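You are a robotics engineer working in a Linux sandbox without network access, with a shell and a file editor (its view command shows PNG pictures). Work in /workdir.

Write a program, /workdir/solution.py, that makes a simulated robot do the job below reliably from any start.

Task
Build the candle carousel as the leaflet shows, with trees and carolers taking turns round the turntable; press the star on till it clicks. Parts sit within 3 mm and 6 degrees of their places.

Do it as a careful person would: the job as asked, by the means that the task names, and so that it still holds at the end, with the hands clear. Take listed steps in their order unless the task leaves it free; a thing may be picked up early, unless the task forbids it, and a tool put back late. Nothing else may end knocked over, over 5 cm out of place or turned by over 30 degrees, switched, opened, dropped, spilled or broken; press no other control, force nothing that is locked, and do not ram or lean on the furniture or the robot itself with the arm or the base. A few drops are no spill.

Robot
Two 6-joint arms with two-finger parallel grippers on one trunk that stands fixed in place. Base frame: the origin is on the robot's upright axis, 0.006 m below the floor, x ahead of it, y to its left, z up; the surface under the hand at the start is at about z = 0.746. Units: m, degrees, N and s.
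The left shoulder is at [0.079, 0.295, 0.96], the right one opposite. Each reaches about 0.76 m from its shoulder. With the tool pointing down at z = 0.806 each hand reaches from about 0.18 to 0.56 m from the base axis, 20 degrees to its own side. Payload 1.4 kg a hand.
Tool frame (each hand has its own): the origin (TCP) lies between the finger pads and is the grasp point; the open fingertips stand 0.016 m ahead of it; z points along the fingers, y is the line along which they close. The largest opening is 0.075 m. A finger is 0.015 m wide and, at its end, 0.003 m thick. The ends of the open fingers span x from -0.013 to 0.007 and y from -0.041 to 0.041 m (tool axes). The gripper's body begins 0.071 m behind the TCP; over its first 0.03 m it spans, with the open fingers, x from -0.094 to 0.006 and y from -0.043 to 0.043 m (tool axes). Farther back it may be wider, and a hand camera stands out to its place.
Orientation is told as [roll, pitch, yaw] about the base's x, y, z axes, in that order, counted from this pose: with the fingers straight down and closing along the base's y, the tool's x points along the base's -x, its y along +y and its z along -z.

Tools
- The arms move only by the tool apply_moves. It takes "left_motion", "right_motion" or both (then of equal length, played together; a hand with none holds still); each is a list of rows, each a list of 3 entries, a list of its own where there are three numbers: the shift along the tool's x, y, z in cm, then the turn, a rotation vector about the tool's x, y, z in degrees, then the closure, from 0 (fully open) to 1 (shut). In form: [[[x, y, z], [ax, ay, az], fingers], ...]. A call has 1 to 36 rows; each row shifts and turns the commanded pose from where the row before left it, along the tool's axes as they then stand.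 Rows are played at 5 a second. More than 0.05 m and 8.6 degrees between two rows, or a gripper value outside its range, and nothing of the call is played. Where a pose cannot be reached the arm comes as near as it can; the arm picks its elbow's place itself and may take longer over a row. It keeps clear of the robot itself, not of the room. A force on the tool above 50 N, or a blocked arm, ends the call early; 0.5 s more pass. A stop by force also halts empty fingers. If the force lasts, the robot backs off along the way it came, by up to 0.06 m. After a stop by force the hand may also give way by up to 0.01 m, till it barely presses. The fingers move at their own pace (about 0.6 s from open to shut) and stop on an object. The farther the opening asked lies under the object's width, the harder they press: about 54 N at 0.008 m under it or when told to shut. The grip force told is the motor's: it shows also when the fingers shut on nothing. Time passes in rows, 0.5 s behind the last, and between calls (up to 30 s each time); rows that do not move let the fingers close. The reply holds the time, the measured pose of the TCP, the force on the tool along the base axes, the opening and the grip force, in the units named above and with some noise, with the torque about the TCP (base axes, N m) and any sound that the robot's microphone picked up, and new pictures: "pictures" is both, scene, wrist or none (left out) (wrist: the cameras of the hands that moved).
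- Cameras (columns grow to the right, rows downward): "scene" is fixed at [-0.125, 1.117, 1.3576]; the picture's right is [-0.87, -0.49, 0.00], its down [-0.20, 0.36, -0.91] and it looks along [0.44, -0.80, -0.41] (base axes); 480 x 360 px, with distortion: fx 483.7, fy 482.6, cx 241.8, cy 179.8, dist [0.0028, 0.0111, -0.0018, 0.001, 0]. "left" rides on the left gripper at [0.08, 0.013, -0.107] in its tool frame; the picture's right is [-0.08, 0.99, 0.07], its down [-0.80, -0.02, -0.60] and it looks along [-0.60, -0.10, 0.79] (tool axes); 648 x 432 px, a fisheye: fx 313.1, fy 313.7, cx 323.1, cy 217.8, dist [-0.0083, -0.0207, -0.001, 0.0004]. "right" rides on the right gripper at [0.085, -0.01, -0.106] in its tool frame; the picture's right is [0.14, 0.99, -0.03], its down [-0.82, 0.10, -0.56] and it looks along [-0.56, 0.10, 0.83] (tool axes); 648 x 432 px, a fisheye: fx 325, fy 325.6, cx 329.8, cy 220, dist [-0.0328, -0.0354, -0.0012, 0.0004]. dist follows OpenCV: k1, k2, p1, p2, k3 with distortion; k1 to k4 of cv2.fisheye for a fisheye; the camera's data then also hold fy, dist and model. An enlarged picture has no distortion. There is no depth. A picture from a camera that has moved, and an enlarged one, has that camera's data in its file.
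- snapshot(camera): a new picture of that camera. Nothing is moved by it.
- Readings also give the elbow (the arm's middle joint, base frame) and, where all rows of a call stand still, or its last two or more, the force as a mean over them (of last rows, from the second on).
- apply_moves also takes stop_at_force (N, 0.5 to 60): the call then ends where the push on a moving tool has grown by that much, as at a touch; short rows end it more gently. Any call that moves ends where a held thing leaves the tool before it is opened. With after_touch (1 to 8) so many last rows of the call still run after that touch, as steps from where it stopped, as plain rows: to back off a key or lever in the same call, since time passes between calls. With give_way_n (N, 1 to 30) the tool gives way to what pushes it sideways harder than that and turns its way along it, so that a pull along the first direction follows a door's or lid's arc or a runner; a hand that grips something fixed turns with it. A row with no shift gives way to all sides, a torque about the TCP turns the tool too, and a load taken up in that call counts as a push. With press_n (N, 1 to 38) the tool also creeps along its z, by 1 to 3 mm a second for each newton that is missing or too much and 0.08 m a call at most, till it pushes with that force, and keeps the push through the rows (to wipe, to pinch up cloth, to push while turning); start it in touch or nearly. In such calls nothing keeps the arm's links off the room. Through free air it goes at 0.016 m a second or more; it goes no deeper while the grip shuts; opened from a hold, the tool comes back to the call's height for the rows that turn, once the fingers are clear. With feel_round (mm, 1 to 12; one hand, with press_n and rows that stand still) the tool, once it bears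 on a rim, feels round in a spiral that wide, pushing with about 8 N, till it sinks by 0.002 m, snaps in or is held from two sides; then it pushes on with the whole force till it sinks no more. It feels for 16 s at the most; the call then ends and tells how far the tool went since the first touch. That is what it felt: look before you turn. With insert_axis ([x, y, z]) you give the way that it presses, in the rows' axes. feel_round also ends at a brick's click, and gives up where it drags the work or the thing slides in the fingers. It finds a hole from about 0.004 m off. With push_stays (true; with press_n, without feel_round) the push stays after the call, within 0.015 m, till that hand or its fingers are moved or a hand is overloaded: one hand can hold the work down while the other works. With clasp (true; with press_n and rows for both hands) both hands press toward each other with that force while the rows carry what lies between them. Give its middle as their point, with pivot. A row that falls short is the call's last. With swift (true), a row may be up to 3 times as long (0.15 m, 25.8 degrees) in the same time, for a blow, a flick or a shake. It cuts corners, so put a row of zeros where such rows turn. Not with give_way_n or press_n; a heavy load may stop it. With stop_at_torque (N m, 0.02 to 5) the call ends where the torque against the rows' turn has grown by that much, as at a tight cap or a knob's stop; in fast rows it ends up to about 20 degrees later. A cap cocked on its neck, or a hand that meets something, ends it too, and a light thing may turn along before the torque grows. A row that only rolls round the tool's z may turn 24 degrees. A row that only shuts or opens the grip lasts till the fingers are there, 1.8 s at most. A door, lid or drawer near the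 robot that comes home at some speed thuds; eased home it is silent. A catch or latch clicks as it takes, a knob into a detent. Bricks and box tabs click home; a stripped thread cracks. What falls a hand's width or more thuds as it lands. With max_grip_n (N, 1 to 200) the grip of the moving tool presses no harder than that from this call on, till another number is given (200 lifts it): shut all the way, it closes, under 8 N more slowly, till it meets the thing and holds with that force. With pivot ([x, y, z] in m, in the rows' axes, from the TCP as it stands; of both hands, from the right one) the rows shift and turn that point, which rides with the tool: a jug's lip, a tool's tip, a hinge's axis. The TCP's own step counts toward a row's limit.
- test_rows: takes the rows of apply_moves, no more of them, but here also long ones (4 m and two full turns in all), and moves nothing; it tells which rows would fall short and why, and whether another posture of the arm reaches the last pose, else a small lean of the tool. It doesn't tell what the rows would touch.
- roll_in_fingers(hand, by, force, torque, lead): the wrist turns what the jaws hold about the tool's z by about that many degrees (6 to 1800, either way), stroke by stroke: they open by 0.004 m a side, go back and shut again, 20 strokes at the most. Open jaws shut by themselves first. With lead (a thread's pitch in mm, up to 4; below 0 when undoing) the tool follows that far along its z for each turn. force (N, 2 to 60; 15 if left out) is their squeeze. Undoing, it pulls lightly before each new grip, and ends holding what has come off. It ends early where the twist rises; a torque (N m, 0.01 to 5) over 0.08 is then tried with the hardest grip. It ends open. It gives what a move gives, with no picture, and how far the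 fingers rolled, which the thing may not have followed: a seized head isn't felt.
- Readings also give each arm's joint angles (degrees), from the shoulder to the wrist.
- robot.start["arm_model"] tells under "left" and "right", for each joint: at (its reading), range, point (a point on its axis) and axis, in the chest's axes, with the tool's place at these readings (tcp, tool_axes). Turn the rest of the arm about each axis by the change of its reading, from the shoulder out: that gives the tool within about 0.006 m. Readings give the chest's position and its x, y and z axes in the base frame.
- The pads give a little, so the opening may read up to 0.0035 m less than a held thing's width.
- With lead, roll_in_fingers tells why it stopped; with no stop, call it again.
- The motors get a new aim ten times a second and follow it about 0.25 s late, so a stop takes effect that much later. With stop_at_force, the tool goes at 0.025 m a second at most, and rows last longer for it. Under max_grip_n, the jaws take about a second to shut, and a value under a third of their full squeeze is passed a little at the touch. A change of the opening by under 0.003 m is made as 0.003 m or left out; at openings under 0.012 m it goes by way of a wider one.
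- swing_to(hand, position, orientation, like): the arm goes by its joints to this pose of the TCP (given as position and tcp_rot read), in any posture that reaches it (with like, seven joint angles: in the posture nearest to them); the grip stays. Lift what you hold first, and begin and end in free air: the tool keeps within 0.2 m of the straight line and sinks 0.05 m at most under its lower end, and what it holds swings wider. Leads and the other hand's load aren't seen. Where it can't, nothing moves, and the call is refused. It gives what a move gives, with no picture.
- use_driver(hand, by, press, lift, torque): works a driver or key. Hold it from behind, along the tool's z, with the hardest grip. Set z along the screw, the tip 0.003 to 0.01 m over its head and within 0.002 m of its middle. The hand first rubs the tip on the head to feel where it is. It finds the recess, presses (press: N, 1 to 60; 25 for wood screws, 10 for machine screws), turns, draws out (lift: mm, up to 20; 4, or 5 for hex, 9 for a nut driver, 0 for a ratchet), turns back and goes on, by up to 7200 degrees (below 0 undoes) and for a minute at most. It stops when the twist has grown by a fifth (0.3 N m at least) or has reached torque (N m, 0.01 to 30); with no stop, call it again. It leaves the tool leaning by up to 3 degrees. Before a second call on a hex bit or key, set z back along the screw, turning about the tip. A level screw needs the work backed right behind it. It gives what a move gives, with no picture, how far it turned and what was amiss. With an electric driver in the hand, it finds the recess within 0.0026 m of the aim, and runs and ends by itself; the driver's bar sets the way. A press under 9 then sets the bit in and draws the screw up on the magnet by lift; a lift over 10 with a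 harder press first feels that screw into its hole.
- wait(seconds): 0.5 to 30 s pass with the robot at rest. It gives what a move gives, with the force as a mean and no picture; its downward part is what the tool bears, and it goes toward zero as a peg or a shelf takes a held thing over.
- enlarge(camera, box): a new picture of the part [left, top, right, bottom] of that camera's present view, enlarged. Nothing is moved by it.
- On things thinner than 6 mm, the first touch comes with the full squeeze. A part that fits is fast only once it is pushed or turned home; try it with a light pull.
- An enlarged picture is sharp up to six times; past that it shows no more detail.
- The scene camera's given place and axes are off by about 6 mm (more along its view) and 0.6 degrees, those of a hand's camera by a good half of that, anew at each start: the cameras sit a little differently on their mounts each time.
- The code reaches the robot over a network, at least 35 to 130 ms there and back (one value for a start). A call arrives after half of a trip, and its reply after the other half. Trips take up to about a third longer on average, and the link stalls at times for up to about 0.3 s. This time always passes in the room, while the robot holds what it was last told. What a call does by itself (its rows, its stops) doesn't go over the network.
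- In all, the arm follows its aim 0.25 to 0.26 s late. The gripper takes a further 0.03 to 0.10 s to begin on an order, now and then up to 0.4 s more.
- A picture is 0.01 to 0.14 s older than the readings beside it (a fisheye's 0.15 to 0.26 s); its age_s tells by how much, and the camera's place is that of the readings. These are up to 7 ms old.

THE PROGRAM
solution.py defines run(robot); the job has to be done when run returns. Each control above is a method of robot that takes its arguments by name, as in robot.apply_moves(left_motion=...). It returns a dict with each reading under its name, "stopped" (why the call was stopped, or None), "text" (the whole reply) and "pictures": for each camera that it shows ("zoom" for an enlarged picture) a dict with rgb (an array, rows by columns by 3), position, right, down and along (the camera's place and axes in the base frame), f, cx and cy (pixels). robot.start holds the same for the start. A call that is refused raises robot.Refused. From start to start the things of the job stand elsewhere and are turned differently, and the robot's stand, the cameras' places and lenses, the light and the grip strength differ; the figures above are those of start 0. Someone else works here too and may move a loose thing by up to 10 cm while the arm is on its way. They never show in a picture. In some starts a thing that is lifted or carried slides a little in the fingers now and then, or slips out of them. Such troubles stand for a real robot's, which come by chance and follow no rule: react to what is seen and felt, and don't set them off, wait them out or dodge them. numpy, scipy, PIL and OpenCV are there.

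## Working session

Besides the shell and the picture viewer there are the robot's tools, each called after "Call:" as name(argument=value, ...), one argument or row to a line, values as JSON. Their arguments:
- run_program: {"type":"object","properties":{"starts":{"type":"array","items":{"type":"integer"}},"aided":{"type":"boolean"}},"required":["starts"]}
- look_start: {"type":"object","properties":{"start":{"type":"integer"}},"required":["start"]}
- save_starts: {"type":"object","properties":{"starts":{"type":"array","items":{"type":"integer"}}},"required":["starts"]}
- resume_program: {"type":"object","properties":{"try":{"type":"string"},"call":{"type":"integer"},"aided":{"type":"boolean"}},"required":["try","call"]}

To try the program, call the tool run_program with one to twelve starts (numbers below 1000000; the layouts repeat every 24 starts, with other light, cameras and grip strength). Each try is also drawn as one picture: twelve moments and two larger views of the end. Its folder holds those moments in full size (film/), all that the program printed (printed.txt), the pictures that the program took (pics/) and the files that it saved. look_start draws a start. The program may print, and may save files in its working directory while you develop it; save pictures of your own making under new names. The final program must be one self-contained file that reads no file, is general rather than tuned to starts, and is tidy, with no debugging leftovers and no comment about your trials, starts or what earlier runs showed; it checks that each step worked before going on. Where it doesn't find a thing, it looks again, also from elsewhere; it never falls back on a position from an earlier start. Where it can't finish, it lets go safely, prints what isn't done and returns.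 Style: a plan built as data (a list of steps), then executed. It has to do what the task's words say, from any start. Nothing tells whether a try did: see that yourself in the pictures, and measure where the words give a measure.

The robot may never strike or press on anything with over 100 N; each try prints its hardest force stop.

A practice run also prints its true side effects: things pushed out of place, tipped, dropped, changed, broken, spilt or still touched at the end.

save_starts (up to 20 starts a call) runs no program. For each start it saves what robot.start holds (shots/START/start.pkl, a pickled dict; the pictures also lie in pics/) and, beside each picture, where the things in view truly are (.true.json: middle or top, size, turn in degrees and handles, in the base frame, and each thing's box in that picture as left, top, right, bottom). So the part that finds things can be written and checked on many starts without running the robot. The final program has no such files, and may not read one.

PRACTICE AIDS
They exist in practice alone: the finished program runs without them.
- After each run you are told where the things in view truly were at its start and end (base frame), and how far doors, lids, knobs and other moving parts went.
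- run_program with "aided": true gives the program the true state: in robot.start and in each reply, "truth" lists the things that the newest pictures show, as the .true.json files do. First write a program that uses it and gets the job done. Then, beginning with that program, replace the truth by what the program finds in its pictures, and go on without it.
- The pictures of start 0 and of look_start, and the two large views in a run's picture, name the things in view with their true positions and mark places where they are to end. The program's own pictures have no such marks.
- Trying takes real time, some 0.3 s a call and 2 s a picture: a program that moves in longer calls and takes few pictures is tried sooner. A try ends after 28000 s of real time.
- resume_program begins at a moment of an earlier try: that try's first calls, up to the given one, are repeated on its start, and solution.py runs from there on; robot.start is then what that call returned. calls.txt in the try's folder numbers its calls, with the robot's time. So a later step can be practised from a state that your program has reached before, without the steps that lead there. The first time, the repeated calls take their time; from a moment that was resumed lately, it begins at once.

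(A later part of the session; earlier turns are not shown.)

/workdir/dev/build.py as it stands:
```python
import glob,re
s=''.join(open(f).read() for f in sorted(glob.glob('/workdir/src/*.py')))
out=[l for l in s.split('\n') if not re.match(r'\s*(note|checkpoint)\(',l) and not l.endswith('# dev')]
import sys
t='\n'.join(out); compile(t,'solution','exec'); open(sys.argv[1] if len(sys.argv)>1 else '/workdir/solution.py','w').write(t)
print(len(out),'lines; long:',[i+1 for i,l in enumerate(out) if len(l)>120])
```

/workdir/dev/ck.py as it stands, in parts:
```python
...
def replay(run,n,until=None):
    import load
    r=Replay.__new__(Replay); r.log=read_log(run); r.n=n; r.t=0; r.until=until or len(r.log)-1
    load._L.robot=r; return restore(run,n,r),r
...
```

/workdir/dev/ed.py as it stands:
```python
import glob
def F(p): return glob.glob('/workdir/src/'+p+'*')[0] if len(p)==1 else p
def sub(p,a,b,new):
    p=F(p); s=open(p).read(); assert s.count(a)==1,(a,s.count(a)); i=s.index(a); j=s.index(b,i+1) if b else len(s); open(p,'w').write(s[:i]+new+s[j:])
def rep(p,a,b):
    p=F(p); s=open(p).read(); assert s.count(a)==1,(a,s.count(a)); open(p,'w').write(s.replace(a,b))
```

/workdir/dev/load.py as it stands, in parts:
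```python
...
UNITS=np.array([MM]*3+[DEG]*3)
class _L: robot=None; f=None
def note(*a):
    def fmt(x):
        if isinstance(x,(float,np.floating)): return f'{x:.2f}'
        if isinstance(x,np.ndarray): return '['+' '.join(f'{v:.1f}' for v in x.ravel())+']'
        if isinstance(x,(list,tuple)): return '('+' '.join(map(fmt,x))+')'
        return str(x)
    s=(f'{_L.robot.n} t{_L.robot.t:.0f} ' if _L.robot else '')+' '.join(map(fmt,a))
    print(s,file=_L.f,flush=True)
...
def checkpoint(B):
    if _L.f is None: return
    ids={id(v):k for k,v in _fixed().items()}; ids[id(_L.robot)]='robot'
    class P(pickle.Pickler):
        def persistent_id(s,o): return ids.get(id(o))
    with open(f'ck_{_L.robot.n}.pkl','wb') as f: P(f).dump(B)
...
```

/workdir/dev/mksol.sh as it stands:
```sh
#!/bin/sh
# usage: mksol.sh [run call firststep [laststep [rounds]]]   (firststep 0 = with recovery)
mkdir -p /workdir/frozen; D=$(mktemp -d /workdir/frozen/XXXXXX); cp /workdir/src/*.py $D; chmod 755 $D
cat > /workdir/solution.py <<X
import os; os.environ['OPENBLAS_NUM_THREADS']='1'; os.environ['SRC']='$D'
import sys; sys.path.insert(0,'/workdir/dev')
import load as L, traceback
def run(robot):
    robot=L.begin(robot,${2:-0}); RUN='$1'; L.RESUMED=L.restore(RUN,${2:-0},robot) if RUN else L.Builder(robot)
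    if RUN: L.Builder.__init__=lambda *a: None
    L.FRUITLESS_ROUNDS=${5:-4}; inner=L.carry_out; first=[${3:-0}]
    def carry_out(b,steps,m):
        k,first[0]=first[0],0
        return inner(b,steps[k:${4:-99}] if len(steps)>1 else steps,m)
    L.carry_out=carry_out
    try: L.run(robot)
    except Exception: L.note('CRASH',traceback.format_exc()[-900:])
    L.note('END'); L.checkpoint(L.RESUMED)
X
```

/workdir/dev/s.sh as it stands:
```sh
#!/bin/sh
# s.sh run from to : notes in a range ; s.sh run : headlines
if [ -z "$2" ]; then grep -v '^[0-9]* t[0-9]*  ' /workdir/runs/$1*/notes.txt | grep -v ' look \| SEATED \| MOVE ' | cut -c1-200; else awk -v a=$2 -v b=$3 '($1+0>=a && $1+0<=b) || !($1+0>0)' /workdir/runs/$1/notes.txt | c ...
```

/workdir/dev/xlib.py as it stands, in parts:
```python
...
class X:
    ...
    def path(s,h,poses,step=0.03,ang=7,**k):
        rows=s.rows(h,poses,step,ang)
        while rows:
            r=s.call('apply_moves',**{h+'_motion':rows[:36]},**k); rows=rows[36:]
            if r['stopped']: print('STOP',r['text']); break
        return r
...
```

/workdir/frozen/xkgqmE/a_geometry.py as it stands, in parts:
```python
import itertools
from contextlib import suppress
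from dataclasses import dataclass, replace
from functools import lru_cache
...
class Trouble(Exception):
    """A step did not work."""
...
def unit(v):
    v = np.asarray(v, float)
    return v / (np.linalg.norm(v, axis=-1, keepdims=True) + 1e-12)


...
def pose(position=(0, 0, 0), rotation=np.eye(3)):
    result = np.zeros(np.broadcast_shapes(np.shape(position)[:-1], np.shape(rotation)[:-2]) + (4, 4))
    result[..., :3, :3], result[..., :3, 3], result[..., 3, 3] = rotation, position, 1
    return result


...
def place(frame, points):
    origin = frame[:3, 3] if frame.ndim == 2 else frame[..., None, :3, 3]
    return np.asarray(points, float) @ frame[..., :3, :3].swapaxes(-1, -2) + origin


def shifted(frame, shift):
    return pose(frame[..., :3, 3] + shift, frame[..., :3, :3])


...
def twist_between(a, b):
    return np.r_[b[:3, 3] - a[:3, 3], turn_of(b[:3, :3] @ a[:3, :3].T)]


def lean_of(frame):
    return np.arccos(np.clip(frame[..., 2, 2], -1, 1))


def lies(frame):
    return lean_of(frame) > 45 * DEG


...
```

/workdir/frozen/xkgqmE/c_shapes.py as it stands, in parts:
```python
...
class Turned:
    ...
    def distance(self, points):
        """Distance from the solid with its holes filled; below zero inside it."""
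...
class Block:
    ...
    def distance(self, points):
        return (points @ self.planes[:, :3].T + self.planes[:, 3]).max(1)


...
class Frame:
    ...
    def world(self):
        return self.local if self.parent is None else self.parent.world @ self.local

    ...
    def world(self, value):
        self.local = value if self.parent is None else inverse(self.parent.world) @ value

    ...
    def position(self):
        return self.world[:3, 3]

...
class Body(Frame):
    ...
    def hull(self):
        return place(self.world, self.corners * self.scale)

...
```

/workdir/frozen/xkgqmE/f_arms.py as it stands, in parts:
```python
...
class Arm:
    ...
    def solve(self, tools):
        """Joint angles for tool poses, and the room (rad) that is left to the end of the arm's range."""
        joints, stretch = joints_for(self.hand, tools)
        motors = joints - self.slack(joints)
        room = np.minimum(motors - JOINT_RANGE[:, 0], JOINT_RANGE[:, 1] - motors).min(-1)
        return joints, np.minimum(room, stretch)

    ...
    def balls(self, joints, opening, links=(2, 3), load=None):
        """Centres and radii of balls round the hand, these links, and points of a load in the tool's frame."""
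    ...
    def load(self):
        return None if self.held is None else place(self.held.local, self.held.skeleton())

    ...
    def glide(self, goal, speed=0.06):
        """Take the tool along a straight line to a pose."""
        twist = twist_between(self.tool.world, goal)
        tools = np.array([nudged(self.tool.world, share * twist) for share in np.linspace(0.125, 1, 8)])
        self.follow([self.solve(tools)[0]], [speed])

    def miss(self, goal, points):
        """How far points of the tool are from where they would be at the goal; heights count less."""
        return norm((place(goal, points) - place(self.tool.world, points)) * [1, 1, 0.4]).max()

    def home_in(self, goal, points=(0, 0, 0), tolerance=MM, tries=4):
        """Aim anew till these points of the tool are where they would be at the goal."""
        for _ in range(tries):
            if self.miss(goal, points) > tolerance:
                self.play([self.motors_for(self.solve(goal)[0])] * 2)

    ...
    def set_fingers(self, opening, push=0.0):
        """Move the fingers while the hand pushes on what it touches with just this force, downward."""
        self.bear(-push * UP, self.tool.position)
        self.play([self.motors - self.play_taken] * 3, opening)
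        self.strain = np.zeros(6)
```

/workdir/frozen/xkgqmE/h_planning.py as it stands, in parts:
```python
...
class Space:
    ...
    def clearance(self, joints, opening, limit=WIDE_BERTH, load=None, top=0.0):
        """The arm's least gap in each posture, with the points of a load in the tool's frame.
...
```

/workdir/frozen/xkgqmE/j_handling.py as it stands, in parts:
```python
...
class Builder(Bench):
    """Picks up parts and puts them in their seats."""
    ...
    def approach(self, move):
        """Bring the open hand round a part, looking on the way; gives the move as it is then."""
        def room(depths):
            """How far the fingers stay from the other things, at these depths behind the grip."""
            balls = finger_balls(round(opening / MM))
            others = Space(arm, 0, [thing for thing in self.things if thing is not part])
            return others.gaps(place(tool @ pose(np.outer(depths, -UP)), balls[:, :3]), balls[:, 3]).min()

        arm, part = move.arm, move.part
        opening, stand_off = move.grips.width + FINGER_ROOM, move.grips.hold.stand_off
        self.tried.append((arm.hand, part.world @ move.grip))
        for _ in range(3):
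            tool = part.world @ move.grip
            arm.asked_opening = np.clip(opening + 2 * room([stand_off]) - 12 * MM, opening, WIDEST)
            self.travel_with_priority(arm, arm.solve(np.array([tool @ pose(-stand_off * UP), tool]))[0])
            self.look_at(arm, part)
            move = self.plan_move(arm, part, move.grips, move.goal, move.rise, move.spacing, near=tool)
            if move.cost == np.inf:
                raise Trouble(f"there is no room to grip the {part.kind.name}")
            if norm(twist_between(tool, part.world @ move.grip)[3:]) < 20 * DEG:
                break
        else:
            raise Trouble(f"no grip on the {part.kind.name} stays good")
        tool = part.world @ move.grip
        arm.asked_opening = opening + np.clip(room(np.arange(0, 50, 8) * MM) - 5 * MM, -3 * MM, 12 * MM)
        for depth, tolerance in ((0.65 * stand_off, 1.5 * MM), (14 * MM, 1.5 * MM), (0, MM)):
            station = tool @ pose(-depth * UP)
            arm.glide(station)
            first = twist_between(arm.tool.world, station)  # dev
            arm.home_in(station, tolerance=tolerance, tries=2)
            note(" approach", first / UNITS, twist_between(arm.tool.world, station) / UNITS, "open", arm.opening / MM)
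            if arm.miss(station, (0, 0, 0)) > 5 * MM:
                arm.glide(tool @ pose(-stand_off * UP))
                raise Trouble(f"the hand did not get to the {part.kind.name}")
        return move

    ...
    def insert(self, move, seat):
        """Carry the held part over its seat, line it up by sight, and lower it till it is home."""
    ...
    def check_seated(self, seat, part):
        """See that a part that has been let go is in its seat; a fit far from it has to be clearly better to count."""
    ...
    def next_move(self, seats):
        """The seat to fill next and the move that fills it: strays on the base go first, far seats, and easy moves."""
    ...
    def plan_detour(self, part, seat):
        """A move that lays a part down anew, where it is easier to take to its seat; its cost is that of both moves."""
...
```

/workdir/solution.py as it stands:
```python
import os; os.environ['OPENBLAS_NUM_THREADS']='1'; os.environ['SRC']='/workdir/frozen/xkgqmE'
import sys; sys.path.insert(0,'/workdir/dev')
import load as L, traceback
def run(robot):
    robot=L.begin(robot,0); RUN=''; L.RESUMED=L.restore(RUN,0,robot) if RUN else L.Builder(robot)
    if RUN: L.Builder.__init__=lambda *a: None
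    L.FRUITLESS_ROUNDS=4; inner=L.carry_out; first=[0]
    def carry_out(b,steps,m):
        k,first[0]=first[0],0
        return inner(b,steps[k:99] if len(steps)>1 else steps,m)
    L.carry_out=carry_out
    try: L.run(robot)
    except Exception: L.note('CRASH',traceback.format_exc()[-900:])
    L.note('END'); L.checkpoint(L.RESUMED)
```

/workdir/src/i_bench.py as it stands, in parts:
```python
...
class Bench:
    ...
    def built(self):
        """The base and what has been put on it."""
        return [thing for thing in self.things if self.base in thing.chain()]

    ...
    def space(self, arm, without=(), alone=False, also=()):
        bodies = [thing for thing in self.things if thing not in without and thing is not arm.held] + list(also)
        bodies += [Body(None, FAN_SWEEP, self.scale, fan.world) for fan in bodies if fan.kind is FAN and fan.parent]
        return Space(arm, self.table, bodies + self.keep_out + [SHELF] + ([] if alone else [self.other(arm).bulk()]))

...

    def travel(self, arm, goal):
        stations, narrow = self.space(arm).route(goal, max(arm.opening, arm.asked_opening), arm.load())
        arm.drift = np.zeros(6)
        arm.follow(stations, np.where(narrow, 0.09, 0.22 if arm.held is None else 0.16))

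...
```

```bash
cd /workdir && sed -n 331,530p src/j_handling.py; cat src/k_plan.py
```

```text
        for _ in range(3 * len(seats) + 1):
            empty = [seat for seat in seats if seat not in self.seated]
            if not empty:
                return
            seat, move = self.next_move(empty)
            checkpoint(self)
            detour = self.plan_detour(move.part, seat) if move.cost > AWKWARD else Move()
            if detour.cost < move.cost:
                note("STAGE", seat.kind.name, detour.arm.hand, detour.cost, "for", move.cost, "hold", detour.grips.hold.heights)
                detour = self.pick_up(detour)
                self.put_down(detour.arm, detour.goal @ detour.grip @ detour.part.local, detour.grips.width)
                continue
            if move.cost == np.inf:
                break
            note("MOVE", seat.kind.name, seat.at, move.arm.hand, move.cost, "tilt", np.arccos(-move.grip[2, 2]) / DEG, move.grips.hold.heights)
            move = self.pick_up(move)
            self.insert(move, seat)
            move.part.world = turned_like(self.pose_of(seat), move.part.world, 0)
            self.check_seated(seat, move.part)
            self.seated[seat], self.tried = move.part, []
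        raise Trouble(f"no hand can take the {seat.kind.name} to its place")

    def handy_place(self):
        """The free place for the base that is best for both hands to work at."""
        spots = place(self.base.world, np.c_[tuple(grid(np.arange(-17, 1) * 0.01, np.arange(-12, 13) * 0.005, [0]))])
        left, right = (norm((spots - SHOULDER[hand])[:, :2]) for hand in HANDS)
        costs = np.maximum(np.minimum(left, right), 0.43) + 0.5 * np.maximum(left, 0.47)
        parts = np.concatenate([place(thing.world, thing.skeleton()) for thing in self.things[1:]])
        for points, weight in ((self.boards, 0.001), (parts, 0.03)):
            points = np.c_[points[:, :2], np.full(len(points), self.table + 5 * MM)]
            for k, shift in enumerate(spots - self.base.position):
                gaps = self.base.solids[0].distance(self.base.own(points - shift))
                costs[k] += weight * (ramp(gaps, 22 * MM, 0) ** 2).sum()
        shifts = spots - self.base.position
        return shifts[np.argmin(costs + 0.1 * norm(shifts) + 0.02 * (norm(shifts) > MM))]

    def set_out_base(self):
        """Lift the base by its bearing to where both hands reach all of it."""
        shift = np.zeros(3) if self.seated else self.handy_place()
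        note("BASE", self.base.position * 1000, shift / MM)
        if norm(shift) < MM:
            return
        checkpoint(self)
        goal, grips = shifted(self.base.world, shift), grips_for(BASE, BASE.holds[0], self.scale)
        move = cheapest(self.plan_move(arm, self.base, grips, goal) for arm in self.arms)
        if move.cost == np.inf:
            raise Trouble("no hand can take the base")
        arm = move.arm
        note("MOVE base", arm.hand, move.cost, "tilt", np.arccos(-move.grip[2, 2]) / DEG)
        move = self.approach(move)
        start = self.base.world
        self.close_on(move)
        arm.bear(BASE_WEIGHT * UP, self.base.position)
        self.bring(arm, shifted(start, 12 * MM * UP), 3 * MM, 1, 0.03)
        self.bring(arm, shifted(goal, 12 * MM * UP), tries=0)
        self.bring(arm, shifted(goal, -3 * MM * UP), tries=0, speed=0.02)
        self.let_go(arm, grips.width)
        self.find_base_again()
        note("BASE at", twist_between(goal, self.base.world) / UNITS)

    def inspect(self):
        """See from two sides whether the parts are still in their seats, and forget those that are not."""
        middle = np.mean([thing.middle for thing in self.built()], 0)
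        for arm in self.arms:
            with suppress(NoWay):
                self.view_from_elsewhere(arm, middle, [])
        fit = self.sight_build(self.arms, np.concatenate([thing.hull() for thing in self.built()]))
        note("INSPECT", [(part.kind.name, fit.support(part), fit.misses(part)) for part in self.seated.values()])
        gone = [part for part in self.seated.values() if fit.misses(part)]
        for seat, part in list(self.seated.items()):
            if part in gone or part.parent in gone:
                gone.append(self.seated.pop(seat))
                part.ride_on(None)
        return not gone

    def empty_hands(self):
        for arm in self.arms:
            if arm.held and arm.opening > arm.asked_opening + 2 * MM:
                self.set_down(arm)
            elif arm.held:
                arm.held.ride_on(None)
                arm.held.world = shifted(arm.held.world, (self.table - arm.held.hull()[:, 2].min()) * UP)
                arm.held = None
        for arm in self.arms * 2:
            with suppress(NoWay):
                self.stand_by(arm)

    def locate_base(self):
        """Find the base; when it has been found before, see also what is still on it."""
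        if not self.calibrated:
            return self.get_bearings()
        self.keep_out[1:] = [Body(None, ROUND_THE_BASE, local=self.base.world)]
        self.find_base_again()
        if self.seated:
            self.inspect()

    def free_spots(self, radius):
        """Places on the bare table or on the rack's board with so much room round them."""
        spots = self.spots(0.03)
        spots = spots[(np.abs(place(inverse(self.zone), spots)[:, :2] + (0.06, 0)) < (0.15, 0.49)).all(1)]
        spots = spots[cdist(spots, self.boards).min(1) > radius]
        for rack in (thing for thing in self.things if thing.kind is RACK):
            spots = np.r_[spots, rack.point(np.c_[tuple(grid((-60, -30), (-70, -35, 0), (6,)))])]
        others = Space(None, 0, [thing for thing in self.things if thing.parent is None] + [SHELF])
        gaps = others.gaps(spots[:, None] + np.r_[ring_of(12, radius), ring_of(6, radius / 2)] + 11 * MM * UP, 0.0)
        return spots[gaps > 9 * MM]

    def resting(self, part, spot, rotation):
        lowest = (part.corners * part.scale @ rotation.swapaxes(-1, -2))[..., 2].min(-1, keepdims=True)
        return pose(spot - lowest * UP - rotation @ part.own(part.middle) * part.scale * [1, 1, 0], rotation)

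    def put_down(self, arm, goal, width):
        """Leave the held part at a pose on a level top."""
        tools = self.tool_for(arm, np.array([shifted(goal, 35 * MM * UP), goal]))
        self.travel_with_priority(arm, arm.solve(tools)[0])
        self.bring(arm, shifted(goal, 8 * MM * UP), 2 * MM, 2)
        self.bring(arm, shifted(goal, -7 * MM * UP), 3 * MM, 0, 0.025)
        self.let_go(arm, width)

    def set_down(self, arm):
        """Leave the held part wherever there is room: standing, else lying, else as near to lying as the hand gets."""
        part = arm.held
        if part is self.base:
            return self.let_go(arm, arm.opening)
        facing = spun(-np.arctan2(-part.local[1, 0], part.local[1, 1]))
        shares = (0, 1, 0.85, 0.7, 0.5, 0.3)[int(part.kind is SPINDLE):] if part.kind.fallen else (0,)
        for share, margin in itertools.product(shares, (0.03, 0.005)):
            spots = self.free_spots(margin + np.ptp(part.corners, axis=0)[:3 if share else 2].max() / 2 + 0.02 * (not share))
            yaws, leans = grid(SPINS, np.unique([share, -share]) * part.kind.fallen)
            goals = self.resting(part, spots[:, None], (spun(yaws) @ pitched(leans) @ facing)[:, :3, :3])
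            joints, room = arm.solve(self.tool_for(arm, goals))
            goals, joints = goals[room > 0.15], joints[room > 0.15]
            if len(goals):
                gaps = self.space(arm, alone=True).clearance(joints, arm.opening + FINGER_ROOM, 10 * MM, top=self.table)
                costs = travel_time(joints, arm.joints) - 0.3 * gaps / MM
                for goal in goals[gaps > 0][np.argsort(costs[gaps > 0])[:24:8]]:
                    with suppress(NoWay):
                        return self.put_down(arm, goal, arm.opening)
        raise Trouble(f"there is no place to leave the {part.kind.name}")

    def plan_detour(self, part, seat):
        """A move that lays a part down anew, where it is easier to take to its seat; its cost is that of both moves."""
        spots = self.free_spots(0.015 + np.ptp(part.corners, axis=0).max() / 2)
        spots = spots[peaks(spots, -norm(spots[:, :2] - (0.36, 0.15)), 0.07, 6)]
        index, seconds = self.things.index(part), []
        for spot, frame in itertools.product(spots, spun(SPINS[::2]) @ part.world):
            there = Body(part.kind, part.solids, self.scale, self.resting(part, spot, frame[:3, :3]))
            self.things[index] = there
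            seconds.append(self.move_to_seat([there], seat))
        self.things[index], best = part, Move()
        for second in sorted(seconds, key=lambda move: move.cost)[:12]:
            for arm, hold in itertools.product(self.arms, part.kind.holds):
                if second.cost + 2 < best.cost:
                    first = self.plan_move(arm, part, grips_for(part.kind, hold, self.scale), second.part.world)
                    best = cheapest([best, replace(first, cost=first.cost + hold.endwise + second.cost)])
        return best

    def has_clicked(self):
        return any(word in arm.heard for arm in self.arms for word in ("click", "snap"))

    def press_star(self, seat):
        """Pinch the star from above, with the wrist over it, and push it straight down till it clicks."""
        if self.has_clicked():
            return
        star, grips = self.seated[seat], Grips(STAR, PINCH, self.scale, range(-54, 35, 4))
        grips.costs += 600 * (place(grips.tools, WRIST[None])[..., 0, :2] ** 2).sum(-1)
        move = cheapest(self.plan_move(arm, star, grips, star.world) for arm in self.arms)
        if move.cost == np.inf:
            raise Trouble("no hand can press the star")
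        arm = move.arm
        checkpoint(self)
        note("PRESS", arm.hand, move.cost, "lever", norm(place(move.grip, WRIST)[:2]) / MM)
        move = self.approach(move)
        arm.set_fingers(0)
        note(" pinched", arm.opening / MM, arm.joints / DEG)
        rest = arm.tool.world
        for force in range(6, 39, 3):
            if arm.opening > 2 * MM and not self.has_clicked():
                arm.bear(-force * UP, star.middle)
                arm.play([arm.motors_for(arm.solve(rest)[0])] * 3)
                note(" press", force, arm.force, twist_between(rest, arm.tool.world) / UNITS, arm.heard)
        arm.bear(0 * UP, star.middle)
        arm.play([arm.motors_for(arm.solve(shifted(rest, -2 * MM * UP))[0])] * 3)
        self.let_go(arm, grips.width + FINGER_ROOM, PINCH.stand_off)
        self.check_seated(seat, star)
        if not self.has_clicked():
            raise Trouble("the star did not click")

    def approve(self):
        if not self.inspect():
            raise Trouble("a part has left its seat")


# ---------------------------------------------------------------- the plan

@dataclass
class Step:
    """A step of the job. Its action leaves out whatever is done already, so the plan can be gone through again."""
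    name: str
    action: callable
    seats: tuple = ()


TOP = Seat(STAR, FAN, 33 * UP, (7.8,), 45 * DEG, lean=15 * DEG)
PLAN = [
    Step("free the hands", Builder.empty_hands),
    Step("find the base", Builder.locate_base),
    Step("find the parts", Builder.take_stock),
    Step("set out the base", Builder.set_out_base),
    Step("set the turntable in the bearing", Builder.fill, [Seat(TURNTABLE, BASE, 18.6 * UP, (11.7,), 90 * DEG)]),
    Step("put carolers and trees on the pegs in turns", Builder.fill,
         [Seat(kind, TURNTABLE, peg + 18 * UP, (8,)) for kind, peg in zip((CAROLER, TREE) * 2, PEGS)]),
    Step("stand the pillars in the sockets", Builder.fill, [Seat(PILLAR, BASE, at + 18.2 * UP, (13.2,)) for at in SOCKETS]),
    Step("lay the cross on the pillars", Builder.fill, [Seat(CROSS, BASE, 132.8 * UP, (13.2,), 90 * DEG)]),
    Step("lower the spindle through the cross", Builder.fill, [Seat(SPINDLE, BASE, 36.9 * UP, (119.6, 23.7))]),
    Step("stand the candles in the cups", Builder.fill, [Seat(CANDLE, BASE, at + 18.8 * UP, (12.7,)) for at in CUPS]),
    Step("put the fan on the spindle", Builder.fill, [Seat(FAN, SPINDLE, 140 * UP, (15.8,), 45 * DEG)]),
    Step("put the star on the fan", Builder.fill, [TOP]),
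    Step("press the star on till it clicks", Builder.press_star, [TOP]),
    Step("look the carousel over", Builder.approve),
    Step("take the hands clear", Builder.empty_hands),
]
FRUITLESS_ROUNDS = 4


def carry_out(builder, steps, mishaps):
    """Do the steps in their order till one fails; gives those that are not done."""
    for index, step in enumerate(steps):
        try:
            step.action(builder, *step.seats)
        except mishaps as mishap:
            print(f"Could not {step.name}: {mishap}.")
            note("TROUBLE", step.name, ":", mishap)
            checkpoint(builder)
            return steps[index:]
    return []


def run(robot):
    builder, mishaps = Builder(robot), (Trouble, robot.Refused)
    builder = RESUMED or builder  # dev
    fruitless, most_seated = 0, 0
    while fruitless < FRUITLESS_ROUNDS:
        undone = carry_out(builder, PLAN, mishaps)
        if not undone:
            return print("The carousel is built.")
        fruitless = 0 if len(builder.seated) > most_seated else fruitless + 1
        most_seated = max(most_seated, len(builder.seated))
    carry_out(builder, PLAN[-1:], mishaps)
    print("Not done: " + "; ".join(step.name for step in undone) + ".")
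```

```bash
cd /workdir/dev && cat ck.py gaps.py load.py | head -120; ls ../runs | tail -8; sh s.sh 026_start57 120 175
```

```text
from viz import *
class R: pass
def at(run,n,calls):
    """state at checkpoint n, and the pictures of these calls as seen from the arms in that state"""
    B=restore(run,n,R()); L=read_log(run); P=[]
    for i in calls:
        _,k,rep,*_=L[i]; a=B.arms[k['camera']=='right']; d=list(rep['pictures'].values())[0]; d=dict(d,rgb=cv2.imread(d['file'])[...,::-1].copy())
        o=B.other(a); P.append(Picture(d,Frame(a.mount,a.tool),[gripper(a.tool,a.opening),SHELF,o.bulk(),gripper(o.tool,o.opening)]))
    return B,P
def replay(run,n,until=None):
    import load
    r=Replay.__new__(Replay); r.log=read_log(run); r.n=n; r.t=0; r.until=until or len(r.log)-1
    load._L.robot=r; return restore(run,n,r),r
def pictures_of(B,run,a,b):
    """pictures of calls a..b, with the arms as read then"""
    L=read_log(run); P=[]
    for i in range(max(1,a-3),b+1):
        n,k,rep,*_=L[i]
        if n=='apply_moves':
            for arm in B.arms: arm.read(rep)
        elif i>=a:
            arm=B.arms[k['camera']=='right']; d=list(rep['pictures'].values())[0]; d=dict(d,rgb=cv2.imread(d['file'])[...,::-1].copy())
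            o=B.other(arm); P.append(Picture(d,Frame(arm.mount,arm.tool),[gripper(arm.tool,arm.opening),SHELF,o.bulk(),gripper(o.tool,o.opening)])); P[-1].call=i
    return P
from ck import *
# gaps.py run ck last : least gaps along the commanded rows
run,n,last=sys.argv[1],int(sys.argv[2]),int(sys.argv[3]); B=restore(run,n,R()); L=read_log(run)
prev=[l[2] for l in L[:n+1] if isinstance(l[2],dict) and 'left_position' in l[2]][-1]
for i in range(n+1,last+1):
    _,k,r,*_=L[i]
    for a in B.arms:
        if a.hand+'_motion' in k:
            T=read_tool(r,a.hand); Ts=[T]
            for row in k[a.hand+'_motion'][::-1]:
                for _ in range(4): T=T@inverse(pose(np.array(row[0])/400,turn(np.array(row[1])*DEG/4))); Ts.append(T)
            m=joints_for(a.hand,np.array(Ts[::-1]))[0]; j=m+a.slack(m); c,rad=a.balls(j,max(r[a.hand+'_opening'],prev[a.hand+'_opening'])); out=[]
            for t in B.things:
                d=(t.distance(c.reshape(-1,3),np.ones(c.size//3)).reshape(c.shape[:2])-rad); s,b=np.unravel_index(d.argmin(),d.shape)
                if d.min()<.022: out.append(f"{t.kind.name}{np.round(t.middle[:2],2)} {d.min()/MM:.0f}mm row{s//4} ball{np.round(place(inverse(tool_pose(a.hand,j[s])),c[s,b])/MM)}")
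            print(i,a.hand[0],len(k[a.hand+'_motion']),r[a.hand+'_contact_force'],'; '.join(out))
    if isinstance(r,dict) and 'left_position' in r: prev=r
import glob,sys,pickle,json,time,os
for _f in sorted(glob.glob(os.environ.get('SRC','/workdir/src')+'/*.py')): exec(compile(open(_f).read(),_f,'exec'))
np.set_printoptions(precision=2,suppress=True,linewidth=170)
UNITS=np.array([MM]*3+[DEG]*3)
class _L: robot=None; f=None
def note(*a):
    def fmt(x):
        if isinstance(x,(float,np.floating)): return f'{x:.2f}'
        if isinstance(x,np.ndarray): return '['+' '.join(f'{v:.1f}' for v in x.ravel())+']'
        if isinstance(x,(list,tuple)): return '('+' '.join(map(fmt,x))+')'
        return str(x)
    s=(f'{_L.robot.n} t{_L.robot.t:.0f} ' if _L.robot else '')+' '.join(map(fmt,a))
    print(s,file=_L.f,flush=True)
import io,traceback
def _fixed():
    d={k.name:k for k in list(KIT)+[BASE,RACK]}; d['SHELF']=SHELF
    for k in list(KIT)+[BASE,RACK]: d[k.name+'.solids']=k.solids
    for i,st in enumerate(PLAN):
        for j,s in enumerate(st.seats): d.setdefault(f'seat.{s.kind.name}.{j}',s)
    return d
def checkpoint(B):
    if _L.f is None: return
    ids={id(v):k for k,v in _fixed().items()}; ids[id(_L.robot)]='robot'
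    class P(pickle.Pickler):
        def persistent_id(s,o): return ids.get(id(o))
    with open(f'ck_{_L.robot.n}.pkl','wb') as f: P(f).dump(B)
def restore(run,n,robot):
    d=_fixed(); d['robot']=robot
    class P(pickle.Unpickler):
        def persistent_load(s,k): return d[k]
    B=P(open(f'/workdir/runs/{run}/ck_{n}.pkl','rb')).load()
    if not hasattr(B,'calibrated'): B.calibrated=True
    for a in B.arms:
        if not hasattr(a,'strain'): a.strain=np.zeros(6)
        if not hasattr(a,'camera_data'): a.camera_data=pickle.load(open('/workdir/shots/2/start.pkl','rb'))['pictures'][a.hand]
    return B
def begin(robot,n=0):
    from harness import Recorder
    _L.robot=Recorder(robot,n); _L.f=open('notes.txt','w'); return _L.robot
024_start18
024_start2
026_start55
026_start56
026_start57
026_start58
026_start59
026_start60
121 t173   near ()
122 t173 look tree tool [0.3 -4.6 -1.3 -0.4 0.3 0.9] part [-2.3 -2.7 4.1 1.2 0.7 0.0] 0.81
123 t175  approach [0.1 0.3 -1.2 -0.1 0.1 -0.1] [0.1 0.3 -1.2 -0.1 0.1 -0.1] open 45.80
124 t177  approach [0.2 0.0 0.2 0.0 0.1 -0.1] [0.2 0.0 0.2 0.0 0.1 -0.1] open 45.80
125 t178  approach [0.1 -0.4 -0.9 -0.1 0.1 -0.1] [0.1 -0.4 -0.9 -0.1 0.1 -0.1] open 45.80
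126 t180  closed 22.20 of 23.21 [0.2 0.0 -0.0 0.1 -0.1 -0.0] [0.1 0.7 -0.5]
127 t181   build 0 0.00 ([0.0 0.0 0.0 0.0 0.0 0.0] [0.0 0.0 0.0 0.0 0.0 0.0])
132 t190   build 2 0.76 ([-2.1 -0.5 -1.0 0.1 -0.4 0.0] [1.2 -1.2 -1.6 0.1 -0.2 0.4])
132 t190   load (0.66) [-1.1 -0.4 0.5 0.5 0.0 -0.2]
133 t192  bring [0.8 -0.2 -0.0 -0.0 -0.3 -0.1] [0.8 -0.2 -0.0 -0.0 -0.3 -0.1] [-0.2 0.0 0.0]
135 t192   build 2 0.78 ([-0.0 0.0 -0.0 -0.0 -0.0 0.0] [0.4 -0.5 0.5 0.2 0.2 -0.0])
135 t192   load (0.68) [0.2 0.1 0.1 -0.1 0.6 0.1]
135 t192  lined up [0.7 0.2 -0.3 -0.2 -1.0 -0.1]
138 t194   build 2 0.79 ([-0.0 -0.0 -0.1 -0.0 -0.0 0.0] [0.4 0.4 -0.3 -0.1 -0.1 -0.1])
138 t194   load (0.55 0.50 0.50 0.50 0.39 0.25 0.19 0.09) [-0.4 0.4 0.2 -0.4 -0.3 0.2]
138 t194  home 0.00 [-0.7 -0.4 -0.9 -0.5 0.4 0.3]
142 t198   build 2 0.81 ([-0.0 0.0 0.1 0.0 -0.0 -0.0] [-1.1 -1.5 -0.3 -0.1 -0.0 -0.0])
142 t198 SEATED tree [-0.1 -0.1 0.0 -0.1 -0.6 0.0] (0.60 0.54) at [32.5 1.3 36.4]
142 t198 MOVE tree [0.0 32.1 18.0] left 2.50 tilt 48.00 (18 22)
143 t202 TROUBLE put carolers and trees on the pegs in turns : there is no room for the left arm
153 t214   build 2 0.80 ([-0.8 -0.2 -1.5 0.7 -0.2 -0.0] [1.5 -1.5 -1.7 -0.0 -0.1 -0.1])
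153 t214 INSPECT ((turntable 0.79 False) (caroler 0.71 False) (tree 0.56 False))
169 t246 stock 8 () ()
169 t246 BASE [408.9 -46.4 730.2] [0.0 0.0 0.0]
169 t246 MOVE tree [0.0 32.1 18.0] left 4.37 tilt 32.00 (18 22)
170 t251 TROUBLE put carolers and trees on the pegs in turns : there is no room for the left arm
```

```bash
cd /workdir/dev && cat > /tmp/q.py <<'E'
from ck import *
import traceback
for n in (142,169):
    B,r=replay('026_start57',n)
    seats=[s for s in PLAN[5].seats if s not in B.seated]
    seat,move=B.next_move(seats); print(move.cost,move.arm.hand)
    try: B.approach(move)
    except Exception as e: print(traceback.format_exc()[-600:])
    a=move.arm; tool=move.part.world@move.grip; j=a.solve(np.array([tool@pose(-.075*UP)]))[0]
    print(a.opening,a.asked_opening, B.space(a).clearance(j,a.asked_opening), B.space(a,alone=True).clearance(j,a.asked_opening),B.space(a,alone=True).clearance(j,.035))
    c,rad=a.balls(j,a.asked_opening)
    for t in B.things+B.keep_out+[SHELF]:
        d=t.distance(c[0],np.ones(len(rad)))-rad
        if d.min()<.02: print(t.kind and t.kind.name, d.min())
E
cp /tmp/q.py q.py; python q.py
```

```text
2.5031431401499766 left
^^^^^^^^^^^^^^^^^^^^^^^^^^^^^^^^^^^^^^^^^^^^^^^^^^^
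  File "/workdir/src/i_bench.py", line 60, in travel_with_priority
    self.travel(arm, goals[0])
    ~~~~~~~~~~~^^^^^^^^^^^^^^^
  File "/workdir/src/i_bench.py", line 46, in travel
    stations, narrow = self.space(arm).route(goal, max(arm.opening, arm.asked_opening), arm.load())
                       ~~~~~~~~~~~~~~~~~~~~~^^^^^^^^^^^^^^^^^^^^^^^^^^^^^^^^^^^^^^^^^^^^^^^^^^^^^^^
  File "/workdir/src/h_planning.py", line 86, in route
    raise NoWay(f"there is no room for the {self.arm.hand} arm")
load.NoWay: there is no room for the left arm

0.0747 0.05041101339264446 [0.01] [0.01] [0.01]
spindle 0.011662201528834239
4.368866875401771 left
^^^^^^^^^^^^^^^^^^^^^^^^^^^^^^^^^^^^^^^^^^^^^^^^^^^
  File "/workdir/src/i_bench.py", line 60, in travel_with_priority
    self.travel(arm, goals[0])
    ~~~~~~~~~~~^^^^^^^^^^^^^^^
  File "/workdir/src/i_bench.py", line 46, in travel
    stations, narrow = self.space(arm).route(goal, max(arm.opening, arm.asked_opening), arm.load())
                       ~~~~~~~~~~~~~~~~~~~~~^^^^^^^^^^^^^^^^^^^^^^^^^^^^^^^^^^^^^^^^^^^^^^^^^^^^^^^
  File "/workdir/src/h_planning.py", line 86, in route
    raise NoWay(f"there is no room for the {self.arm.hand} arm")
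load.NoWay: there is no room for the left arm

0.0747 0.04654483969535289 [0.01] [0.01] [0.01]
spindle 0.010778214872619969
```

```bash
cd /workdir/dev && for r in 55 56 58; do grep -n 'STAGE star\|MOVE star\|TROUBLE' ../runs/026_start$r/notes.txt | cut -c1-140; done; grep -A12 'STAGE star\|MOVE star' ../runs/026_start55/notes.txt | grep -v ' near\| build' | cut -c1-150 | head -50
```

```text
374:529 t731 STAGE star left 5.26 for 11.01 hold (9)
383:543 t768 MOVE star [0.0 0.0 33.0] left 2.89 tilt 72.00 (30)
389:553 t785 TROUBLE put the star on the fan : the hand did not get to the star
394:581 t833 MOVE star [0.0 0.0 33.0] left 5.13 tilt 80.00 (30)
359:511 t809 STAGE star left 8.95 for inf hold (9)
365:520 t836 TROUBLE put the star on the fan : the hand did not get to the star
370:547 t882 STAGE star left 12.70 for inf hold (9)
379:562 t919 MOVE star [0.0 0.0 33.0] left 2.18 tilt 56.00 (30)
341:462 t614 MOVE star [0.0 0.0 33.0] left 4.66 tilt 80.00 (30)
347:472 t630 TROUBLE put the star on the fan : the hand did not get to the star
352:500 t674 STAGE star left 7.36 for 10.82 hold (21.60)
361:513 t710 MOVE star [0.0 0.0 33.0] left 2.87 tilt 48.00 (30)
364:516 t714 TROUBLE put the star on the fan : the star is not where it was
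369:542 t758 STAGE star left 5.36 for 10.38 hold (9)
378:555 t790 MOVE star [0.0 0.0 33.0] left 2.50 tilt 72.00 (30)
529 t731 STAGE star left 5.26 for 11.01 hold (9)
532 t745 look star tool [-0.7 -0.7 0.5 -0.4 -0.2 0.3] part [-0.1 0.9 -0.1 -0.3 0.8 0.2] 0.76
534 t748  approach [2.0 1.0 2.3 0.3 -0.4 0.0] [0.1 0.3 -0.9 -0.1 0.1 0.1] open 39.80
535 t750  approach [0.4 -0.2 -0.3 -0.1 -0.1 -0.0] [0.4 -0.2 -0.3 -0.1 -0.1 -0.0] open 39.80
536 t751  approach [0.7 -0.2 -0.6 -0.0 -0.4 -0.0] [0.7 -0.2 -0.6 -0.0 -0.4 -0.0] open 39.80
537 t753  closed 15.80 of 20.85 [-0.4 -0.5 -0.1 0.0 0.4 -0.1] [-0.6 0.3 3.9]
540 t762  bring [0.0 -0.0 -0.2 -0.1 0.0 0.2] [0.0 -0.0 -0.2 -0.1 0.0 0.2] [0.1 -0.2 0.0]
541 t764  bring [0.6 0.3 -7.1 0.2 -0.3 -0.0] [0.6 0.3 -7.1 0.2 -0.3 -0.0] [-2.9 -0.5 13.1]
543 t768 MOVE star [0.0 0.0 33.0] left 2.89 tilt 72.00 (30)
546 t775 look star tool [5.8 -4.6 0.7 -0.3 -0.1 0.2] part [-0.4 -0.1 -2.3 2.1 0.4 -0.4] 0.72
547 t777  approach [0.5 1.0 0.6 0.3 -0.1 0.0] [0.5 1.0 0.6 0.3 -0.1 0.0] open 50.90
549 t779  approach [0.4 1.5 0.1 0.3 0.1 -0.0] [-0.2 -0.3 -0.1 0.2 -0.1 0.0] open 50.90
552 t783  approach [0.4 -4.2 -6.3 -0.1 0.2 -0.1] [0.4 -4.4 -6.2 0.1 0.0 -0.3] open 51.10
553 t785 TROUBLE put the star on the fan : the hand did not get to the star
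564 t803 INSPECT ((turntable 0.72 False) (caroler 0.63 False) (tree 0.54 False) (caroler 0.69 False) (tree 0.64 False) (pillar 0.81 False) (pillar 0.7
581 t833 stock 8 () ()
581 t833 BASE [393.3 27.9 739.9] [0.0 0.0 0.0]
581 t833 MOVE star [0.0 0.0 33.0] left 5.13 tilt 80.00 (30)
584 t840 look star tool [1.0 -1.7 1.1 -0.2 -0.1 0.0] part [-0.4 0.2 -0.7 0.9 0.9 0.4] 0.77
585 t842  approach [-0.1 -0.0 0.3 0.0 0.0 0.0] [-0.1 -0.0 0.3 0.0 0.0 0.0] open 50.90
586 t844  approach [-0.4 0.0 0.1 -0.1 0.0 0.0] [-0.4 0.0 0.1 -0.1 0.0 0.0] open 50.90
589 t847  approach [-0.7 -1.5 -5.0 -0.2 -0.0 0.0] [-0.6 -1.4 -5.0 -0.2 -0.0 0.0] open 51.10
590 t849  closed 27.10 of 27.96 [-1.9 -0.4 -0.0 -0.1 0.7 -0.0] [-0.3 -0.3 3.4]
596 t865   load (0.48 0.45 0.44 0.46 0.44 0.45 0.26 0.38 0.46 0.46 0.33 0.46 0.25 0.46 0.35 0.45 0.41 0.50 0.23 0.14 0.42 0.46 0.07 0.32 0.46 0.18) [3
597 t870  bring [0.4 -0.4 0.9 0.2 0.1 0.1] [0.4 -0.4 0.9 0.2 0.1 0.1] [-0.3 0.4 1.0]
599 t870   load (0.46 0.42 0.41 0.41 0.42 0.42 0.41 0.42 0.43 0.41 0.25 0.41 0.42 0.20 0.28 0.40 0.26 0.38 0.29 0.41 0.43 0.25 0.17 0.41 0.19 0.35) [-
```

```bash
cd /workdir/dev && cat > q.py <<'E'
from ck import *
import traceback, load
load._L.f=open('/dev/null','w')
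import load as LL
LL.checkpoint=lambda B:None
for run,n in (('55',543),('55',581),('56',511),('56',547),('56',562),('58',462),('58',555)):
    B,r=replay('026_start'+run,n)
    seat,move=B.next_move([TOP])
    if move.cost>AWKWARD:
        d=B.plan_detour(move.part,seat)
        if d.cost<move.cost: move=d
    got=[]
    pm=B.plan_move
    def spy(*a,**k):
        m=pm(*a,**k); got.append(m); return m
    B.plan_move=spy
    try: B.approach(move)
    except Exception as e: print(' ',e)
    m=got[-1]; a=m.arm; tool=m.part.world@m.grip
    tips=[(x,s*a.opening/2,.016) for x in (-.005,.006) for s in (-1,1)]
    print(run,n,m.grips.hold.heights,'table %.1f'%(B.table/MM),'part low %.1f'%(m.part.hull()[:,2].min()/MM),'lean %.0f'%(lean_of(m.part.world)/DEG),'goal tips',place(tool,tips)[:,2]/MM,'now',place(a.tool.world,tips)[:,2]/MM,'tool z',tool[:3,2],a.force, 'y tilt',m.part.world[2,1])
E
python q.py
```

```text
  the hand did not get to the star
55 543 (30,) table 739.9 part low 737.6 lean 99 goal tips [737.7  737.7  742.73 742.73] now [803.98 804.01 809.06 809.09] tool z [ 0.26 -0.37 -0.89] [ 0.3  0.4 -0.2] y tilt 0.1363351423308018
55 581 (30,) table 739.9 part low 738.8 lean 99 goal tips [739.15 739.15 742.8  742.8 ] now [744.21 744.13 747.83 747.75] tool z [ 0.19 -0.27 -0.94] [-2.9  2.8  9.4] y tilt 0.16235284424023871
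  the hand did not get to the star
56 511 (9,) table 737.3 part low 737.7 lean 89 goal tips [739.84 747.45 736.72 744.33] now [809.28 816.9  806.17 813.79] tool z [-0.33  0.19 -0.92] [-0.3  0.2 -0.7] y tilt -0.1271015185657667
56 547 (9,) table 737.3 part low 740.2 lean 91 goal tips [749.51 742.05 747.11 739.65] now [758.51 751.18 756.19 748.86] tool z [-0.15 -0.3  -0.94] [ 0.4  1.  16.9] y tilt -0.10996972802149768
56 562 (30,) table 737.3 part low 735.2 lean 95 goal tips [736.59 736.59 742.33 742.33] now [743.51 743.53 749.26 749.28] tool z [-0.11 -0.51 -0.85] [1.3 2.8 4.8] y tilt -0.030097686705249
  the hand did not get to the star
58 462 (30,) table 735.5 part low 732.4 lean 97 goal tips [738.34 729.12 741.49 732.27] now [806.91 797.7  810.06 800.84] tool z [-0.25 -0.29 -0.92] [ 0.5 -0.1 -1. ] y tilt -0.20216474711801402
58 555 (30,) table 735.5 part low 732.8 lean 99 goal tips [733.11 733.11 738.11 738.11] now [738.98 739.11 743.98 744.11] tool z [ 0.3  -0.34 -0.89] [-4.6  1.8  7.2] y tilt -0.09284139388519548
```

```bash
cd /workdir/dev && cat > /tmp/e.py <<'E'
import sys; sys.path.insert(0,'/workdir/dev')
from ed import *
rep('i','''    def travel(self, arm, goal):
''','''    def travel(self, arm, goal):
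        if arm.held is None and arm.opening > arm.asked_opening + 4 * MM:
            arm.set_fingers(arm.asked_opening)
''')
rep('j','''        tool = part.world @ move.grip
        arm.asked_opening = opening + np.clip(room(np.arange(0, 50, 8) * MM) - 5 * MM, -3 * MM, 12 * MM)
        for depth, tolerance in ((0.65 * stand_off, 1.5 * MM), (14 * MM, 1.5 * MM), (0, MM)):
            station = tool @ pose(-depth * UP)
            arm.glide(station)
            first = twist_between(arm.tool.world, station)  # dev
            arm.home_in(station, tolerance=tolerance, tries=2)
            note(" approach", first / UNITS, twist_between(arm.tool.world, station) / UNITS, "open", arm.opening / MM)
            if arm.miss(station, (0, 0, 0)) > 5 * MM:
                arm.glide(tool @ pose(-stand_off * UP))
                raise Trouble(f"the hand did not get to the {part.kind.name}")
        return move
''','''        tool = part.world @ move.grip
        arm.asked_opening = opening + np.clip(room(np.arange(0, 50, 8) * MM) - 5 * MM, -3 * MM, 12 * MM)
        self.advance(move)
        return move

    def advance(self, move):
        """Take the hand straight on to its grip. If the fingertips meet the top early, the part lies that much nearer."""
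        arm, part, stand_off = move.arm, move.part, move.grips.hold.stand_off
        nearer = unit(place(arm.tool.world, arm.mount[:3, 3]) - part.middle)
        for depth, tolerance in ((0.65 * stand_off, 1.5 * MM), (14 * MM, 1.5 * MM), (0, MM)):
            station = part.world @ move.grip @ pose(-depth * UP)
            arm.glide(station)
            first = twist_between(arm.tool.world, station)  # dev
            if lies(part.world) and not depth:
                shift = np.clip(arm.tool.position[2] - station[2, 3] - 1.5 * MM, 0, 8 * MM) * nearer
                part.world, station = shifted(part.world, shift), shifted(station, shift)
            arm.home_in(station, tolerance=tolerance, tries=2)
            note(" approach", first / UNITS, twist_between(arm.tool.world, station) / UNITS, "open", arm.opening / MM)
            if arm.miss(station, (0, 0, 0)) > 5 * MM:
                arm.glide(part.world @ move.grip @ pose(-stand_off * UP))
                raise Trouble(f"the hand did not get to the {part.kind.name}")
''')
rep('j','''    def has_clicked(self):
        return any(word in arm.heard for arm in self.arms for word in ("click", "snap"))

    def press_star(self, seat):
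        """Pinch the star from above, with the wrist over it, and push it straight down till it clicks."""
        if self.has_clicked():
            return
''','''    def are_filled(self, *seats):
        return all(seat in self.seated for seat in seats)

    def has_clicked(self, seat):
        return seat in self.seated and any(word in arm.heard for arm in self.arms for word in ("click", "snap"))

    def press_star(self, seat):
        """Pinch the star from above, with the wrist over it, and push it straight down till it clicks."""
        if self.has_clicked(seat):
            return
''')
rep('j','and not self.has_clicked():','and not self.has_clicked(seat):')
rep('j','''        self.check_seated(seat, star)
        if not self.has_clicked():
            raise Trouble("the star did not click")
''','''        self.check_seated(seat, star)
''')
sub('k','@dataclass\nclass Step','TOP =','''@dataclass
class Step:
    """A step of the job. Its action leaves out whatever is done already, so the plan can be gone through again.

    Both the action and the check, which tells whether the step's result stands, take the builder and the seats.
    """
    name: str
    action: Callable
    seats: Sequence = ()
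    check: Callable = Builder.are_filled


''')
rep('k','Builder.press_star, [TOP]),','Builder.press_star, [TOP], Builder.has_clicked),')
rep('a','import itertools\n','import itertools\nfrom collections.abc import Callable, Sequence\n')
sub('k','FRUITLESS_ROUNDS = 4',None,'''FRUITLESS_ROUNDS = 6


def carry_out(builder, steps):
    """Do the steps in their order till one fails; tells whether all of them worked."""
    for step in steps:
        try:
            step.action(builder, *step.seats)
            if not step.check(builder, *step.seats):
                raise Trouble("it did not work")
        except Exception as mishap:
            print(f"Could not {step.name}: {mishap}.")
            note("TROUBLE", step.name, ":", mishap, "" if isinstance(mishap, Trouble) else "CRASH " + traceback.format_exc()[-900:])
            checkpoint(builder)
            return False
    return True


def run(robot):
    builder, fruitless, most_seated = Builder(robot), 0, 0
    builder = RESUMED or builder  # dev
    while fruitless < FRUITLESS_ROUNDS:
        if carry_out(builder, PLAN):
            print("The carousel is built.")
            return
        fruitless = 0 if len(builder.seated) > most_seated else fruitless + 1
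        most_seated = max(most_seated, len(builder.seated))
    carry_out(builder, PLAN[-1:])
    undone = [step.name for step in PLAN if not step.check(builder, *step.seats)]
    print(f"Not done: {'; '.join(undone) or 'the last look at the carousel'}.")
''')
rep('/workdir/dev/mksol.sh','''    def carry_out(b,steps,m):
        k,first[0]=first[0],0
        return inner(b,steps[k:${4:-99}] if len(steps)>1 else steps,m)''','''    def carry_out(b,steps):
        k,first[0]=first[0],0
        return inner(b,steps[k:${4:-99}] if len(steps)>1 else steps)''')
E
python /tmp/e.py && python build.py && cat harness.py
```

```text
2348 lines; long: [544, 633, 671, 856, 879, 1057, 1215, 1444, 1448, 1670, 1894, 1946, 1953, 2225, 2311]
"""Recording and replaying of robot calls."""
import pickle,glob,time,os,numpy as np,cv2
def strip(r):
    r=dict(r); r['pictures']={c:{k:v for k,v in d.items() if k!='rgb'} for c,d in r['pictures'].items()}; return r
class Recorder:
    def __init__(s,robot,n=0):
        s._r=robot; s.start=robot.start; s.Refused=robot.Refused; s._f=open('rec.pkl','wb'); s.n=n; s.t=0; s.last=robot.start; s.truth=robot.start.get('truth'); s._put('start',{'n':n},robot.start)
    def _put(s,n,k,r): pickle.dump((n,k,r if isinstance(r,str) else strip(r),time.time(),time.process_time()),s._f); s._f.flush()
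    def __getattr__(s,name):
        def f(**k):
            s.n+=1
            try: r=getattr(s._r,name)(**k)
            except s.Refused as e: s._put(name,k,str(e)); raise
            s._put(name,k,r)
            if 'left_position' in r: s.last=r; s.t=r['time']
            return r
        return f
def read_log(run):
    d=sorted(glob.glob(f'/workdir/runs/{run}*'))[0]; out=[]
    with open(d+'/rec.pkl','rb') as f:
        while True:
            try: out.append(pickle.load(f))
            except (EOFError,pickle.UnpicklingError): break
    files={}
    for p in sorted(glob.glob(d+'/pics/*.png'),key=lambda p:int(os.path.basename(p).split('_')[0])): files.setdefault(os.path.basename(p)[:-4].split('_')[1],[]).append(p)
    for n,k,r,*_ in out:
        if not isinstance(r,str):
            for c,pic in r['pictures'].items(): pic['file']=files[c].pop(0) if files.get(c) else None
    return [('pad',{},'pad',*out[0][3:])]*out[0][1].get('n',0)+out
class End(BaseException): pass
class Replay:
    class Refused(Exception): pass
    def __init__(s,run,until=None):
        s.log=read_log(run); s.n=0; s.t=0; s.start=s.last=s._load(s.log[0][2]); s.until=until or len(s.log)-1; s.truth=s.start.get('truth')
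    def _load(s,r):
        r=dict(r); r['pictures']={c:dict(d,rgb=cv2.imread(d['file'])[...,::-1].copy()) for c,d in r['pictures'].items()}; return r
    def __getattr__(s,name):
        def f(**k):
            if s.n>=s.until: raise End()
            s.n+=1; n,kk,r,*_=s.log[s.n]
            if n!=name: print('DIVERGED at',s.n,n,name); raise End()
            if isinstance(r,str): raise s.Refused(r)
            if 'left_position' in r: s.last=r; s.t=r['time']
            return s._load(r)
        return f
```

```bash
cd /workdir && for n in 544 633 671 856 879 1057 1215 1444 1448 1670 1894 1946 1953 2225 2311; do sed -n ${n}p solution.py; done
```

```text
    [band("yellow", 9, (4, 10), (-7,)), patch("yellow", [(0, 0, 23), (0, 0, 33), (0, -6, 29), (0, 6, 29)], [(0, 0, 50)])],
            ground = free * (np.abs(self.on_level(pixels, 0.74)[:, :2] - (0.43, 0)) < (0.25, 0.5)).all(1).reshape(free.shape)
        seen = self.colours()["free"][rows, columns] * (columns % (self.size[0] - 1) > 0) * (rows % (self.size[1] - 1) > 0)
            offsets, weights = (np.concatenate([getattr(t, name) for t in self.traces]) for name in ("offsets", "weights"))
        clear = [t.picture for t in self.traces if t.body is body and share_in_sight(t.picture, body, self.others) > 0.7]
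        surprise = twist_between(expected, tool_pose(self.hand, self.motors)) * (norm([force, self.force]).max() < TOUCH)
        edges = [trace.picture.edge_score(trace.pixels, trace.normals, 0) @ rarity(trace.normals) for trace in fit.traces]
        height, reach, tilt, sway = grid(np.array(hold.heights) * MM * scale, (5 * MM, 11.5 * MM), np.radians(tilts), sways)
        self.tools = pose(np.outer(height, UP))[:, None] @ pitched(90 * DEG * hold.endwise) @ spun(SPINS) @ hands[:, None]
                loose = {base: leeway(base, (8 * MM, 8 * MM, 0), (0, 0, 3 * DEG)), arm.tool: leeway(arm.tool, MM, 0.3 * DEG)}
        """Take the hand straight on to its grip. If the fingertips meet the top early, the part lies that much nearer."""
            return (4 * foot + 4 * whole) * (0.4 + 0.6 * crossing) + 3 * base - 4 * norm(way) - 2 * abs(unit(way)[2] - 0.55)
        blockers = [thing for thing in self.things if thing.kind in KIT and thing is not part] + [worker.bulk(postures[0])]
            spots = self.free_spots(margin + np.ptp(part.corners, axis=0)[:3 if share else 2].max() / 2 + 0.02 * (not share))
    Step("stand the pillars in the sockets", Builder.fill, [Seat(PILLAR, BASE, at + 18.2 * UP, (13.2,)) for at in SOCKETS]),
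```

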